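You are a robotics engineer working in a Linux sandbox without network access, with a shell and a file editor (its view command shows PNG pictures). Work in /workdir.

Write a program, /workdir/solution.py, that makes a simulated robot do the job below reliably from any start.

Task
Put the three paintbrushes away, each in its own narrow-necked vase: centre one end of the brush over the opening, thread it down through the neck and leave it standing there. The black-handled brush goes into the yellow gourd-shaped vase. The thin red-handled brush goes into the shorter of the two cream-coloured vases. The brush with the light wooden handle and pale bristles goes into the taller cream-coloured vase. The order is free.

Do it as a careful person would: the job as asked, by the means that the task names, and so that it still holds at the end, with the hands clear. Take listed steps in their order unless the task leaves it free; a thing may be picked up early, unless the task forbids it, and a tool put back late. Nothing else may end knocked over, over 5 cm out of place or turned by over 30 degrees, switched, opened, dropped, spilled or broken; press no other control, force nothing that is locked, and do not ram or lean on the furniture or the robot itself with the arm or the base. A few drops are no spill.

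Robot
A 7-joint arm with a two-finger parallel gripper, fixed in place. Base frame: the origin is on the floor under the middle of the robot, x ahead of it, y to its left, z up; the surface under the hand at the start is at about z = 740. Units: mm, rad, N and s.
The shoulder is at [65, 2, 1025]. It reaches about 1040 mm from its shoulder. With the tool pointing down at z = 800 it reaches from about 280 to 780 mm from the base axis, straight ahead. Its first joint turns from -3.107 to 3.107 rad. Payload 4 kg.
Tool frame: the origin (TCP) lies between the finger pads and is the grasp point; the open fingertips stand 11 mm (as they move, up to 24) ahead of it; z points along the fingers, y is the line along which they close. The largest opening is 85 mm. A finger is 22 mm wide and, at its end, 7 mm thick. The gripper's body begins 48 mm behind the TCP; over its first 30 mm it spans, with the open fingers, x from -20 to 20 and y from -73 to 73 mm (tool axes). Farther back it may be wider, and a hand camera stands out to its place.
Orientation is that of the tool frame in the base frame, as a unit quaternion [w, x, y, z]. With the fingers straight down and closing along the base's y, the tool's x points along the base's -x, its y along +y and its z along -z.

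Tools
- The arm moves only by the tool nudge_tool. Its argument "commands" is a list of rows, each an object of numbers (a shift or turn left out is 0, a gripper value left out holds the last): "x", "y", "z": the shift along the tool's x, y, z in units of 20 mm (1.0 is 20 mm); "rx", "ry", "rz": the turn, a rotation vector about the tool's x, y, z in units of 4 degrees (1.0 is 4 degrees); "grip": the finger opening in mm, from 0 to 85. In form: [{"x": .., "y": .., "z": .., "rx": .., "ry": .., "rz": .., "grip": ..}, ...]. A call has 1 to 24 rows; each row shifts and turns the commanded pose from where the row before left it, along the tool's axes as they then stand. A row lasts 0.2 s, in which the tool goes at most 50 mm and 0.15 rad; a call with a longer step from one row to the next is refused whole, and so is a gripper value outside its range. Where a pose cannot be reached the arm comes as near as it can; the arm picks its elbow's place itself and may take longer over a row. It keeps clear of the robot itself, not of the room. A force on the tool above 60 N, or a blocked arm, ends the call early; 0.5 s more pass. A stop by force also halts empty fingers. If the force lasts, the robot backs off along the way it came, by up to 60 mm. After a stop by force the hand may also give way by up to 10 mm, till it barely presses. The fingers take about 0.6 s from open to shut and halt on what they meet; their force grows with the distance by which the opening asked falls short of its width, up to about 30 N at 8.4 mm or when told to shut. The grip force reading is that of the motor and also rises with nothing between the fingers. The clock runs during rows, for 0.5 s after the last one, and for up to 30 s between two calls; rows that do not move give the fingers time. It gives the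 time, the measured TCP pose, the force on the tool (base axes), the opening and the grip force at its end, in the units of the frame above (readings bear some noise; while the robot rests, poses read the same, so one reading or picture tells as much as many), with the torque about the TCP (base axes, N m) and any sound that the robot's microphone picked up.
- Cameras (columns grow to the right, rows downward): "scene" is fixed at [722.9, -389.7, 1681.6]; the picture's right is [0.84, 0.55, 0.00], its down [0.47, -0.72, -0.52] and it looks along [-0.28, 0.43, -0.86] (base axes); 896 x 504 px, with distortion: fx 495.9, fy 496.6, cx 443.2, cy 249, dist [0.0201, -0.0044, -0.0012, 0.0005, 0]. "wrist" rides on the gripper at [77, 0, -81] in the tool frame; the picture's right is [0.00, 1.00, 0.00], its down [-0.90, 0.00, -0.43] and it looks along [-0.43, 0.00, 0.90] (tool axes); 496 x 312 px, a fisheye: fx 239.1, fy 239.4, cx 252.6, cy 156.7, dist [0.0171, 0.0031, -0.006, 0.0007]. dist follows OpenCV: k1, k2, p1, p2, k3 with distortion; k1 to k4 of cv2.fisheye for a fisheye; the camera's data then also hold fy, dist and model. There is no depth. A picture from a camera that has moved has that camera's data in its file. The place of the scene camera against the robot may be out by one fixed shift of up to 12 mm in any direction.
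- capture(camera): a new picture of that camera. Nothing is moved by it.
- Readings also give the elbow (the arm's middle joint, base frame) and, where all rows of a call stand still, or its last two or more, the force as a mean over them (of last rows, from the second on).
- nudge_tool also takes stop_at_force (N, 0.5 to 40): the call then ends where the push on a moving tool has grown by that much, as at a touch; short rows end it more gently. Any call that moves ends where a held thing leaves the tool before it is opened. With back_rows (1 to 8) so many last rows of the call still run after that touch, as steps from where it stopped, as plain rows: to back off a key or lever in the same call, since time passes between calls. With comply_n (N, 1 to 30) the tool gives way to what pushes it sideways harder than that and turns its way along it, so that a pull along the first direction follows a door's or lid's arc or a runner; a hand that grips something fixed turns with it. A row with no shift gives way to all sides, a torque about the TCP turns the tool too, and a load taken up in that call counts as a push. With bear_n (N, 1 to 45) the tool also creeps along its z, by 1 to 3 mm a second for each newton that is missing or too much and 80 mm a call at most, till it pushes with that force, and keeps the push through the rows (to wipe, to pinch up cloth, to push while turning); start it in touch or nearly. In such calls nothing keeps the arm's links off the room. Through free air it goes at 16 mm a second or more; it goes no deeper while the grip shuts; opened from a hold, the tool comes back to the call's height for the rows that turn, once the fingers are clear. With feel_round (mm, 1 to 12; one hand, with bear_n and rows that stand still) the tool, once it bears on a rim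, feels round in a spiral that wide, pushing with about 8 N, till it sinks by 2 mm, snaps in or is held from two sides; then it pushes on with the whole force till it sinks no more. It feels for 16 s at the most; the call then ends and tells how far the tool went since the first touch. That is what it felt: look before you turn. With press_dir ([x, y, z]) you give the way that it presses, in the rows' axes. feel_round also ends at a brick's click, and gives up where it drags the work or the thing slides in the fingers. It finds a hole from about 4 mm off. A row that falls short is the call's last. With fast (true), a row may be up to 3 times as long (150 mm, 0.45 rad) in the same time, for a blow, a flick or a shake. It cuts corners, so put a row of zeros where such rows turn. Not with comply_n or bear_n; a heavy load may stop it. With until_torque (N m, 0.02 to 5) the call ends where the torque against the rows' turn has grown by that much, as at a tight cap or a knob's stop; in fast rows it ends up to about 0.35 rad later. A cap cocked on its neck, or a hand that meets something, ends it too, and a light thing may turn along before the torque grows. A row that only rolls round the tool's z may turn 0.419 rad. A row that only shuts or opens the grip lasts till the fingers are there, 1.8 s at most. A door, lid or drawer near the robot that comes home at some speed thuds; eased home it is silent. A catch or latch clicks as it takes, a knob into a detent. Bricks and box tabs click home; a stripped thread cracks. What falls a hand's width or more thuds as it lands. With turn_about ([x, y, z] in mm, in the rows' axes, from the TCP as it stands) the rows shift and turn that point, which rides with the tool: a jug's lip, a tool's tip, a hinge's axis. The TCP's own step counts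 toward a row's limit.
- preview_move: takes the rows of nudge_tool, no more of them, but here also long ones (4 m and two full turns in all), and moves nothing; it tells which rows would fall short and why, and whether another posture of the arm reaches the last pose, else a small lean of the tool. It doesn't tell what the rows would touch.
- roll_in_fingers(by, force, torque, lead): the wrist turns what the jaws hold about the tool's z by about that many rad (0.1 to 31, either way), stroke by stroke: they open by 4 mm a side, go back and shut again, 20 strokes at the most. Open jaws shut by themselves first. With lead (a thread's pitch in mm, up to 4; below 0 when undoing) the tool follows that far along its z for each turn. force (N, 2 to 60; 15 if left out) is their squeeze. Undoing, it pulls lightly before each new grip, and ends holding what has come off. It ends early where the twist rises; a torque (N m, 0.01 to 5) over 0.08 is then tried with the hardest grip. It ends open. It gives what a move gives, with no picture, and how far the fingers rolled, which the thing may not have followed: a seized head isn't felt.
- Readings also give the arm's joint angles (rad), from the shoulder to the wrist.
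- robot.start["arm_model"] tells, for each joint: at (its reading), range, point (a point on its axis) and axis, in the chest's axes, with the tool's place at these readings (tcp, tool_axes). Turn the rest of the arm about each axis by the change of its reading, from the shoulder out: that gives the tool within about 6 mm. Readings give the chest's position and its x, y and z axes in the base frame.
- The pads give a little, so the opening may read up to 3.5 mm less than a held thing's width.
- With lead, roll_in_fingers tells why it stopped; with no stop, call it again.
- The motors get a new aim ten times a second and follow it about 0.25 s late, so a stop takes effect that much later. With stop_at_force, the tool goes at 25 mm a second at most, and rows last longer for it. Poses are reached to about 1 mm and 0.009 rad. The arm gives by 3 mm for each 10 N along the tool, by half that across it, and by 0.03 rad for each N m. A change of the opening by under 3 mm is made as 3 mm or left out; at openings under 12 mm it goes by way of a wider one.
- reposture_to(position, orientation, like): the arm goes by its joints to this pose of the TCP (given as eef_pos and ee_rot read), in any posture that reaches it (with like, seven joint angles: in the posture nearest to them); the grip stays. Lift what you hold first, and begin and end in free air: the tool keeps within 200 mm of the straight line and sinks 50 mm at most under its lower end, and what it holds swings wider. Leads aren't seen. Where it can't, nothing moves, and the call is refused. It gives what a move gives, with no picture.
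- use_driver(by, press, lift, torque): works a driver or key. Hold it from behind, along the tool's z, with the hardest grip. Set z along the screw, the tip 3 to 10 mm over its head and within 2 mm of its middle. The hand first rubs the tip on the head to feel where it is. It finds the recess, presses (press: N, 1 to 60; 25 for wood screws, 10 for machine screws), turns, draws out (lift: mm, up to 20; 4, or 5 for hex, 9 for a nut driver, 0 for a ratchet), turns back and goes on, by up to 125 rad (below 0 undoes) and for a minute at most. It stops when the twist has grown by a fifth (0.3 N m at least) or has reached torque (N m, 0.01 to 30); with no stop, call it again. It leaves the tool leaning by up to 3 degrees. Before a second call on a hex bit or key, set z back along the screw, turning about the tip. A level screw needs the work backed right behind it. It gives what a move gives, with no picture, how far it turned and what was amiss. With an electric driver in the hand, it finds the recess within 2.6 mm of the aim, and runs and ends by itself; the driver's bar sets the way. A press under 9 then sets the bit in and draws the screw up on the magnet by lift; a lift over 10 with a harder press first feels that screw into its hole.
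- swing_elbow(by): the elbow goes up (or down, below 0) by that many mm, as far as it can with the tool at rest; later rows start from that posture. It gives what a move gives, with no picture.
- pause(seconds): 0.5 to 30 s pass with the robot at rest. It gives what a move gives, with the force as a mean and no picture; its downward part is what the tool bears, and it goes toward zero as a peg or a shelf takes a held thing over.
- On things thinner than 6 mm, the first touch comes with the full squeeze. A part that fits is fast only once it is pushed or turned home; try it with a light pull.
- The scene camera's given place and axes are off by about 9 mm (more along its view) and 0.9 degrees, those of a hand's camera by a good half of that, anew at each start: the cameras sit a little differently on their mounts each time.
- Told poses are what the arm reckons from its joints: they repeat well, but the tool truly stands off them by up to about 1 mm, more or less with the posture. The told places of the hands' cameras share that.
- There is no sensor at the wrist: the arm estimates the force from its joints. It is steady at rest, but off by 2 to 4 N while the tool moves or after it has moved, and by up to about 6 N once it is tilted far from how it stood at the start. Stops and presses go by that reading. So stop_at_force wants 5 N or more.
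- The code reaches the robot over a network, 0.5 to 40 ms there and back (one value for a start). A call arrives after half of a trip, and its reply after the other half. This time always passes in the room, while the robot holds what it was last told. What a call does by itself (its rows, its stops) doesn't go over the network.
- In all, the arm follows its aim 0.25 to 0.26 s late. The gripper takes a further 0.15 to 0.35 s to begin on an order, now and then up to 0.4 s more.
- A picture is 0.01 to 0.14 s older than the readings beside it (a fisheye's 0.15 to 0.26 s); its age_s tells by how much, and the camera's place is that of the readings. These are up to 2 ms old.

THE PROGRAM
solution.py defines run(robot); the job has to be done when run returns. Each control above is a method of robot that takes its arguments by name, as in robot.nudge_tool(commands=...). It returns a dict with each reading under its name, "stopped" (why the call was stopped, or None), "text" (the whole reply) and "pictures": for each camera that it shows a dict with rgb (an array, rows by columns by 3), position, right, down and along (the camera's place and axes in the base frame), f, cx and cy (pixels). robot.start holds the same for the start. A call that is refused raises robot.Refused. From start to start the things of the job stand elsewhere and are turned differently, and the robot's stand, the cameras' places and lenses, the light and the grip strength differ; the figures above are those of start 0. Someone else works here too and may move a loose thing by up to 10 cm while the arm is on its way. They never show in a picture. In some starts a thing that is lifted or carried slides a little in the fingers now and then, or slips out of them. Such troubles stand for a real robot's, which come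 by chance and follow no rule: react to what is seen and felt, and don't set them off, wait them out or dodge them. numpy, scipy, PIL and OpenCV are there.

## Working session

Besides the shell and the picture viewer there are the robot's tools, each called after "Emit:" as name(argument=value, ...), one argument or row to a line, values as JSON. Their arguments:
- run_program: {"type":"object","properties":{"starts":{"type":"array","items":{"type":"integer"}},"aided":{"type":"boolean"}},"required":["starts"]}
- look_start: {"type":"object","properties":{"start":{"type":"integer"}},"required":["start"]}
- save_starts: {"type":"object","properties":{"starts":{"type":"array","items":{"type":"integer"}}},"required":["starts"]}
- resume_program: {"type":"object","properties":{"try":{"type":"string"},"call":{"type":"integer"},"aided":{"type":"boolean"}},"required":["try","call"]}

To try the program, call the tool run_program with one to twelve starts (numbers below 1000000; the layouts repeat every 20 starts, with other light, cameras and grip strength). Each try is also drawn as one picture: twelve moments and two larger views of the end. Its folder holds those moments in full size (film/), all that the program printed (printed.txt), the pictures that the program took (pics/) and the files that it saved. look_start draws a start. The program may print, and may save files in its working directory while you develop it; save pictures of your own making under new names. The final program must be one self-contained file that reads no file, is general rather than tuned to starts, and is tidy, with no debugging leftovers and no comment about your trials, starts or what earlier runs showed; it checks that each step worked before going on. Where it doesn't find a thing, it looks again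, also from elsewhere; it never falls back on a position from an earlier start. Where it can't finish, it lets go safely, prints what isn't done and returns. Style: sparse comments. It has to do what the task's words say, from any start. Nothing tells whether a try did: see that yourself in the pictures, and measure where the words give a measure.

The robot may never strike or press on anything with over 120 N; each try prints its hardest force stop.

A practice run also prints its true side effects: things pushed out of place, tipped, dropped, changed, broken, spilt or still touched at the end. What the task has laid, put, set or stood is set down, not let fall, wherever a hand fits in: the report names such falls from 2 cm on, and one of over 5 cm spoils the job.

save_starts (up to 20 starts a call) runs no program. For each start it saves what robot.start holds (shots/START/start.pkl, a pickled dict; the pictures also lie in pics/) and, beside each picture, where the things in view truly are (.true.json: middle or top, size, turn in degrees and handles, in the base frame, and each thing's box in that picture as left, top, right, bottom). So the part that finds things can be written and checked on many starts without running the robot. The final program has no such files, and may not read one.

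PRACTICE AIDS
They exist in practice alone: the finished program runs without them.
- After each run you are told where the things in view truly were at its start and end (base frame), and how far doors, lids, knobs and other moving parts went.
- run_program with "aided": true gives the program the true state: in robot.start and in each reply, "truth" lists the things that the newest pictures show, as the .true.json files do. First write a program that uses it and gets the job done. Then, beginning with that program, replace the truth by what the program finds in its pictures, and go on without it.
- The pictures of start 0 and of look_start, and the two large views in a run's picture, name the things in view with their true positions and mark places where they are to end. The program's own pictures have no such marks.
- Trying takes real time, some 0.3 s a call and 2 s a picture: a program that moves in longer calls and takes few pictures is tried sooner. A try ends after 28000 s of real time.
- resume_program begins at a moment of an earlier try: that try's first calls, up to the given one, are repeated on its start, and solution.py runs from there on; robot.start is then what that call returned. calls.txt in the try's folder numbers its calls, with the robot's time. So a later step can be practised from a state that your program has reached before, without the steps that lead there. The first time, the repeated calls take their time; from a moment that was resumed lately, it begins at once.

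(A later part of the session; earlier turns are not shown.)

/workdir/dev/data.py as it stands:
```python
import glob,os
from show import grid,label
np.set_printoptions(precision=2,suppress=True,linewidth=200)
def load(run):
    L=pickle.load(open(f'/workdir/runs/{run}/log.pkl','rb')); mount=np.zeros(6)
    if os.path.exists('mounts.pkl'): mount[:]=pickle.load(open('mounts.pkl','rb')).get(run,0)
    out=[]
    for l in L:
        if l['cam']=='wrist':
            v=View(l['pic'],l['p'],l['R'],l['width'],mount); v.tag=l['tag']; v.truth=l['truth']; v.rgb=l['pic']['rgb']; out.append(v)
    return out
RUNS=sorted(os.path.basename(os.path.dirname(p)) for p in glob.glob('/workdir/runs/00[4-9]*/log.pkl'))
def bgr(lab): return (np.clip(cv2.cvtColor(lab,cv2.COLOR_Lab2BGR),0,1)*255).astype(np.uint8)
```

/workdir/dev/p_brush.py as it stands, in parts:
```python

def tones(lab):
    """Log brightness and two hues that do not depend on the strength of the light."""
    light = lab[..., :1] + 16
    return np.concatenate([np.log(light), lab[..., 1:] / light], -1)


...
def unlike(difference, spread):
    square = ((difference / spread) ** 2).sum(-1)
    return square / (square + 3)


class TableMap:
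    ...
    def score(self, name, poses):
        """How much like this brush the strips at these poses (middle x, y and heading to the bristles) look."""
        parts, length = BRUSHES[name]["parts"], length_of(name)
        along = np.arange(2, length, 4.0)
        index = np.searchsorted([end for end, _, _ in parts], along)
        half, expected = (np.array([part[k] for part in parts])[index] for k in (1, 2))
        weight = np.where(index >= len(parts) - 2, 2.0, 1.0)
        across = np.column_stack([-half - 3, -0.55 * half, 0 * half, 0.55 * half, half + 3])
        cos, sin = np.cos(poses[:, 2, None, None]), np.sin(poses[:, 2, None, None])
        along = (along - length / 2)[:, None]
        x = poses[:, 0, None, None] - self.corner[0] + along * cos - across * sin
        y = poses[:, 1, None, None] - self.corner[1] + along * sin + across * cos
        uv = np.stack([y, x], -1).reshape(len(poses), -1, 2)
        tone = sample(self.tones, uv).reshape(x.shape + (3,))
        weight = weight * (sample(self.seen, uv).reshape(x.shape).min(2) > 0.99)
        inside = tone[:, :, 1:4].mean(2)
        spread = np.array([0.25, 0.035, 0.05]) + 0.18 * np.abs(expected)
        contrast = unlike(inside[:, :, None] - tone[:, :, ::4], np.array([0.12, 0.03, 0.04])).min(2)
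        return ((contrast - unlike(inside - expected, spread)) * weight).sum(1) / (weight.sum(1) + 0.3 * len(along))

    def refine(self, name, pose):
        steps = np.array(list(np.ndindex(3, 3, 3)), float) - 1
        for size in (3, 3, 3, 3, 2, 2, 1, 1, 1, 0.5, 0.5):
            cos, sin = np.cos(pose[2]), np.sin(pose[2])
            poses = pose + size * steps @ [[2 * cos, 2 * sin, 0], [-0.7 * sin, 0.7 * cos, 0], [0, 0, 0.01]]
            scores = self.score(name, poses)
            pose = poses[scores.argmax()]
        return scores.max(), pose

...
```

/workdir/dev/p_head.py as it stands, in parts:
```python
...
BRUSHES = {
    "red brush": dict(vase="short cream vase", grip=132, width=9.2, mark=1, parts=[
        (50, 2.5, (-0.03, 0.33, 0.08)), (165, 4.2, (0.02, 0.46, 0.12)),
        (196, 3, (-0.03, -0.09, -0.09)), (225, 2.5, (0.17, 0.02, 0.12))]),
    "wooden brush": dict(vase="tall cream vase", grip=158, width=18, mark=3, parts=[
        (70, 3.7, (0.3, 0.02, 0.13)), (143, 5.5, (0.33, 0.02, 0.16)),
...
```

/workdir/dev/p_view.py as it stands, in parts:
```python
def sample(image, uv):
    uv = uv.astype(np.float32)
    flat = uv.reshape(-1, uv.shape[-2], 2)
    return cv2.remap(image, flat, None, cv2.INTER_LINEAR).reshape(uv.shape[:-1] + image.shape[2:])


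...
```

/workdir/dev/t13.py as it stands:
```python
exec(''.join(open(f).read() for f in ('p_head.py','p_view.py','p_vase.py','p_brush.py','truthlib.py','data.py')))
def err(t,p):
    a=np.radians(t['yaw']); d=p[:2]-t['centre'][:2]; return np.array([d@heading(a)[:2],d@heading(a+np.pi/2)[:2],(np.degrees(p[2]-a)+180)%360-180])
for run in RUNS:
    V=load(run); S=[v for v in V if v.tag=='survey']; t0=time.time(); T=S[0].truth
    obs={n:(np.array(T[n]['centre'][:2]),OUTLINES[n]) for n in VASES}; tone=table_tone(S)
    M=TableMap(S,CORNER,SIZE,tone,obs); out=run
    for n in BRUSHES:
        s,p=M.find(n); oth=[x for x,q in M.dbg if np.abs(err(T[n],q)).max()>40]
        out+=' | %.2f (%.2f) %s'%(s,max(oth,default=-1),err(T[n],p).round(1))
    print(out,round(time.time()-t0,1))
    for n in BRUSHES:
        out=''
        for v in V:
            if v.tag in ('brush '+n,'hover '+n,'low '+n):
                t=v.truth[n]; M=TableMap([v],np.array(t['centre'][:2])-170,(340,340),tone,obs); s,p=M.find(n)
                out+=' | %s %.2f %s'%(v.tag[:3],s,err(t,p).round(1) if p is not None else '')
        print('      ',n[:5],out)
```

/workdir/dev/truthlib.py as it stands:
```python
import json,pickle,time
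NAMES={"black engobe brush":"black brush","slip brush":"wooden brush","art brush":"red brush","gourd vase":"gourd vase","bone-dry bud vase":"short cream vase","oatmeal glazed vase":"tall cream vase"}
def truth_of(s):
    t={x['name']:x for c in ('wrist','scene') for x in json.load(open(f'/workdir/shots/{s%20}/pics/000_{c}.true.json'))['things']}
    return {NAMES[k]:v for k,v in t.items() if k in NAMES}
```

View /workdir/m0.png

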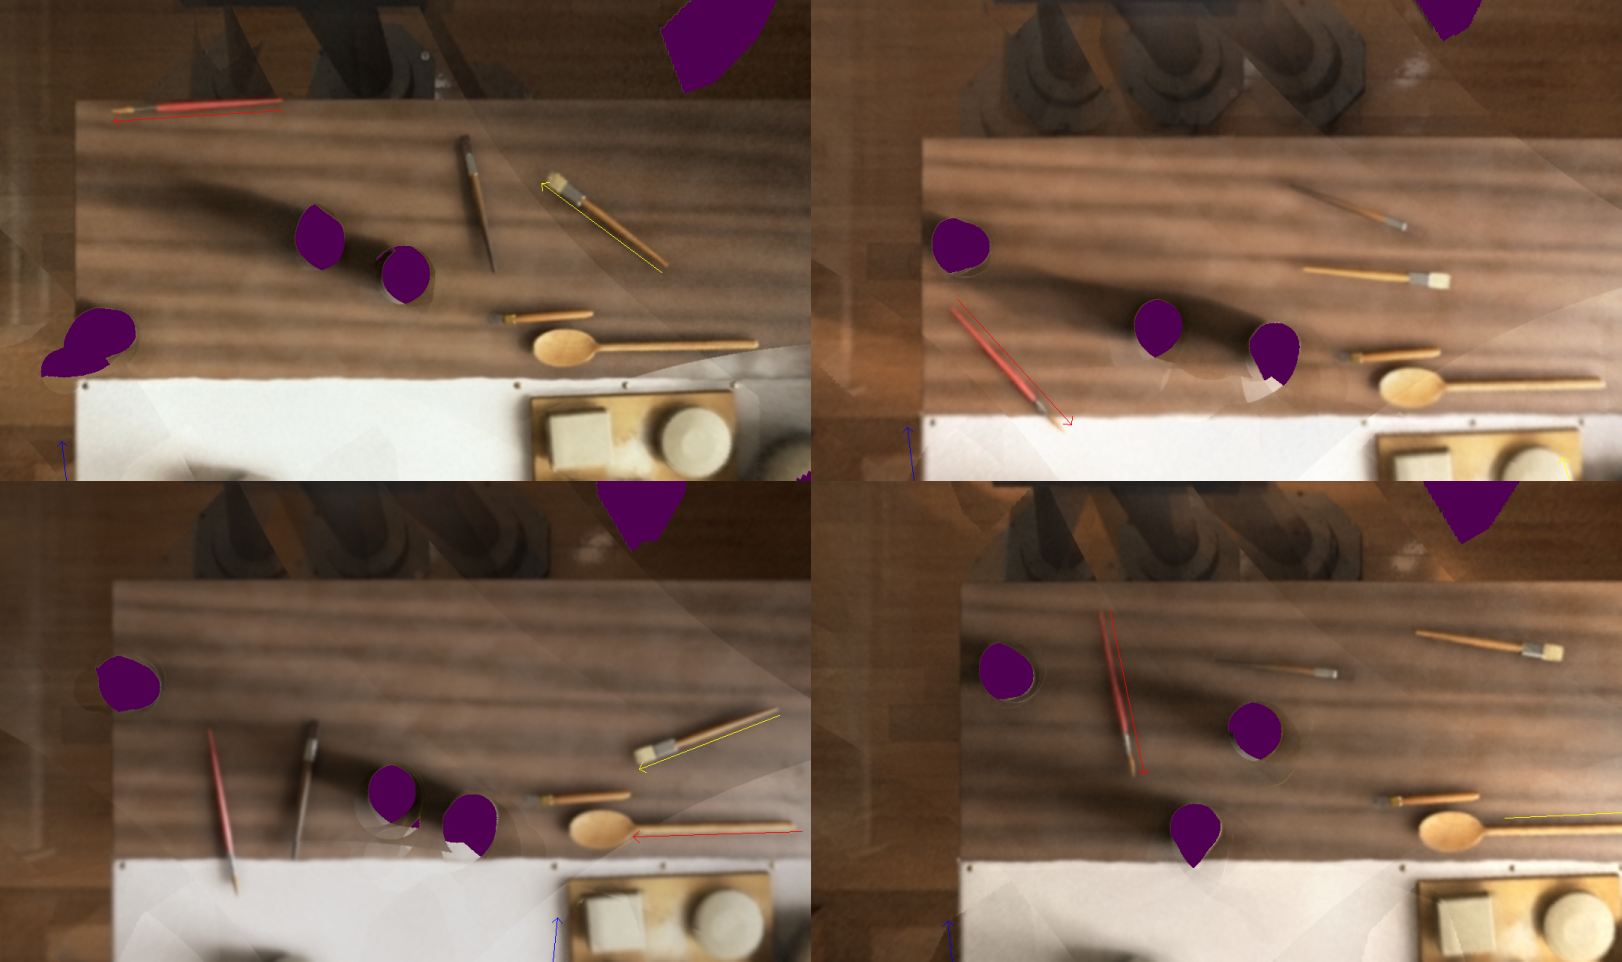

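```bash
cd /workdir/dev; python - <<'EOF'
s=open('p_brush.py').read()
a=s.index('        weight = np.where(index'); b=s.index('        across = np')
s=s[:a]+s[b:]
a=s.index('        weight = weight * (sample'); b=s.index('    def refine')
s=s[:a]+'''        seen = sample(self.seen, uv).reshape(x.shape).min(2) > 0.99
        inside = tone[:, :, 1:4].mean(2)
        left, right = ((tone[:, :, k] - inside) / np.float32([P['c0'], P['c1'], P['c2']]) for k in (0, 4))
        share = np.clip((left * (left - right)).sum(2) / (((left - right) ** 2).sum(2) + 1e-6), 0, 1)
        ridge = unlike(left + share[..., None] * (right - left), 1)
        fit = 1 - unlike(inside - expected, np.array([P['s0'], P['s1'], P['s2']]) + P['k'] * np.abs(expected))
        evidence = np.where(seen, fit * (P['b'] + (1 - P['b']) * ridge), P['u'])
        by_part = np.stack([evidence[:, index == k].mean(1) for k in range(len(parts))], 1)
        weight = np.where(np.arange(len(parts)) == BRUSHES[name]["mark"], P['w'], 1)
        return np.exp(np.log(by_part + 1e-3) @ weight / weight.sum())

'''+s[b:]
s=s.replace("def tones(","P=dict(c0=.12,c1=.03,c2=.04,s0=.25,s1=.035,s2=.05,k=.18,b=.15,u=.1,w=2)\ndef tones(")
open('p_brush.py','w').write(s)
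EOF
python t13.py
```

```text
004_start2 | 0.69 (0.27) [-0.1 -0.6 -0.4] | 0.62 (0.41) [ 0.5 -3.4  1.4] | 0.48 (0.31) [ 0.5  0.7 -0.3] 1.6
       red b  | bru 0.70 [-0.  -1.2  1. ] | hov 0.42 [ 5.2 -1.4  1.4] | low 0.33 [-1.3 -1.3  1.4]
       woode  | bru 0.74 [ 1.  -2.2  1. ] | hov 0.68 [ 0.8 -0.3  0. ] | low 0.29 [ 2.6  1.6 -0.4]
       black  | bru 0.54 [-0.3  0.1 -0.9] | hov 0.56 [ 1.7  1.4 -0.9] | low 0.57 [-0.6  1.  -1.3]
005_start0 | 0.40 (0.28) [-0.8 -0.9 -0.7] | 0.47 (0.47) [ 205.7 -125.3    4.1] | 0.42 (0.31) [-2.1  0.2  0.1] 1.9
       red b  | bru 0.69 [-0.9 -0.7 -1. ]
       woode  | bru 0.31 [ 131.4 -131.4 -179. ]
       black  | bru 0.41 [-2.2 -1.1 -1.3] | hov 0.47 [-4.6  0.6  0.7] | low 0.46 [-5.5 -1.2 -0.1]
005_start1 | 0.72 (0.28) [0.4 0.4 0.6] | 0.64 (0.41) [ 2.   0.1 -0.1] | 0.39 (0.33) [ 0.5 -2.5  3.3] 1.6
       red b  | bru 0.67 [1.1 1.8 0.3] | hov 0.60 [-2.9 -1.   0.6] | low 0.68 [-1.7 -1.4  0. ]
       woode  | bru 0.75 [-1.4  0.2 -0.1]
       black  | bru 0.50 [-2.5  0.7 -1.6] | hov 0.53 [-3.4  1.   0.7] | low 0.44 [-6.   0.9  2.4]
005_start10 | 0.58 (0.24) [0.6 0.4 0.1] | 0.66 (0.46) [-1.5 -1.6  1.4] | 0.38 (0.28) [0.5 0.3 0.7] 1.9
       red b  | bru 0.66 [ 2.2 -1.1  0.7] | hov 0.45 [-3.1  0.8 -0.9] | low 0.54 [ 0.1 -0.2 -0.1]
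       woode  | bru 0.79 [-0.9  0.3  0.4] | hov 0.65 [-1.1 -0.9  1.1] | low 0.61 [-2.5 -0.9  0.4]
       black  | bru 0.49 [-0.2  1.1 -0.1]
005_start11 | 0.66 (0.23) [-0.7  3.   0.9] | 0.64 (0.47) [ 2.2  3.  -2.6] | 0.38 (0.32) [ 1.4 -0.7  2.1] 1.7
       red b  | bru 0.63 [-0.2  2.4  0. ] | hov 0.56 [-3.9  2.2  0. ] | low 0.61 [-2.5  1.3  0.9]
       woode  | bru 0.76 [ 1.2  0.9 -0.9] | hov 0.70 [ 0.2  2.6 -1. ] | low 0.72 [-1.8  1.6 -0.3]
       black  | bru 0.49 [ 2.1  3.6 -1.1] | hov 0.51 [ 1.1  0.8 -0.1] | low 0.37 [-2.5 -0.6  0.7]
005_start12 | 0.50 (0.23) [ 2.9  1.8 -1.3] | 0.73 (0.46) [1.1 0.3 0.3] | 0.43 (0.29) [ 0.5 -0.2  0.6] 1.8
       red b  | bru 0.71 [ 0.9  0.9 -0.1] | hov 0.58 [ 0.8 -1.1 -0.4] | low 0.74 [ 0.3 -1.  -1.1]
       woode  | bru 0.67 [ 1.  -1.1  0.9] | hov 0.69 [ 0.7 -0.7  1.1] | low 0.71 [-0.  -0.2  1.4]
       black  | bru 0.49 [-0.4  0.9  0.6] | hov 0.45 [-2.6 -1.3  0. ] | low 0.43 [-2.6 -0.8 -0.9]
005_start3 | 0.69 (0.25) [ 1.8  0.3 -0.1] | 0.79 (0.45) [-0.  -0.8 -0.1] | 0.45 (0.26) [-1.   2.3 -1.6] 1.7
       red b  | bru 0.67 [ 1.2 -0.8  0. ] | hov 0.40 [-2.3 -2.1  0.1] | low 0.21 [-2.5 -6.2  3.4]
       woode  | bru 0.75 [ 0.6 -0.1  0.6] | hov 0.77 [-0.7 -2.4  0.6] | low 0.72 [-0.9 -2.3  0.9]
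       black  | bru 0.54 [ 0.2  1.1 -0.7]
005_start4 | 0.60 (0.23) [ 1.7 -0.3  0. ] | 0.71 (0.45) [-0.2 -0.7  1. ] | 0.50 (0.29) [ 0.5  1.4 -1.1] 1.6
       red b  | bru 0.72 [ 0.9 -0.7  0.3] | hov 0.59 [ 0.   0.9 -0.3] | low 0.73 [-1.   0.   0.6]
       woode  | bru 0.81 [-0.8 -0.4  0.6] | hov 0.83 [-1.1  0.  -0.4] | low 0.83 [-0.7  1.2 -0.7]
       black  | bru 0.59 [-0.5  0.4 -0.9] | hov 0.41 [ 4.8 -3.6  1.6] | low 0.17 [ 75.2 165.2 -11.1]
005_start5 | 0.63 (0.28) [0.5 0.4 0. ] | 0.65 (0.47) [-0.  0. -1.] | 0.39 (0.28) [-0.3  1.2 -1. ] 1.6
       red b  | bru 0.57 [0.2 1.  0. ]
       woode  | bru 0.72 [ 1.2  1.3 -0.9] | hov 0.76 [-0.5 -0.2 -0.1] | low 0.78 [-1.5 -2.  -0.3]
       black  | bru 0.48 [-0.  -0.  -0.3] | hov 0.44 [ 2.3  2.8 -1.6] | low 0.26 [-53.1  18.9 -10. ]
005_start6 | 0.24 (0.24) [ 4.3 -1.9  0.3] | 0.61 (0.50) [-0.3 -1.6  0.9] | 0.36 (0.30) [ 0.4  2.7 -3.9] 1.5
       red b  | bru 0.39 [ 1.7 -0.9 -0.1]
       woode  | bru 0.73 [-0.7 -0.3  0.3] | hov 0.56 [ 1.4 -3.4  1. ] | low 0.55 [ 1.8 -3.9  0.7]
       black  | bru 0.42 [ 1.4  1.8 -1.6] | hov 0.49 [-0.5 -0.3 -1.1] | low 0.46 [ 2.8 -1.8 -0.9]
005_start7 | 0.67 (0.27) [1.5 0.1 0. ] | 0.71 (0.45) [ 0.8 -0.5 -0.3] | 0.42 (0.27) [-0.1  1.4 -1.3] 1.6
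       red b  | bru 0.59 [ 2.4 -1.2  0. ] | hov 0.49 [ 1.4 -1.4 -0.6] | low 0.62 [ 0.8 -1.6 -1.1]
       woode  | bru 0.60 [ 2.1 -2.2  0.1]
       black  | bru 0.47 [-0.2  0.5  0.9] | hov 0.43 [-1.3  0.1  1.6] | low 0.43 [-1.4  0.8  0.9]
005_start8 | 0.52 (0.24) [ 1.9  1.5 -0.3] | 0.76 (0.36) [-1.3  1.5  0.1] | 0.44 (0.32) [-1.   1.3 -0.9] 1.5
       red b  | bru 0.57 [1.2 3.  0.1]
       woode  | bru 0.77 [-0.4  0.9  0.4]
       black  | bru 0.50 [-0.2  0.8 -1.1] | hov 0.50 [-1.9  2.4 -1.9] | low 0.30 [  1.8   6.2 -11.1]
005_start9 | 0.69 (0.24) [-2.2  0.3 -0.3] | 0.82 (0.42) [0.9 0.5 0.1] | 0.57 (0.29) [-1.6 -0.8  0. ] 1.5
       red b  | bru 0.63 [-2.4  0.7 -0.6] | hov 0.55 [-5.1 -0.7  0. ] | low 0.60 [-4.5 -1.8 -0.3]
       woode  | bru 0.80 [0.8 0.3 0.7] | hov 0.78 [-0.3 -1.1  0.1] | low 0.76 [-1.2 -1.9  0.1]
       black  | bru 0.48 [-0.5  0.4 -1.3] | hov 0.38 [ 2.7 -4.7  1.3] | low 0.35 [-1.6 -4.1  3.3]
```

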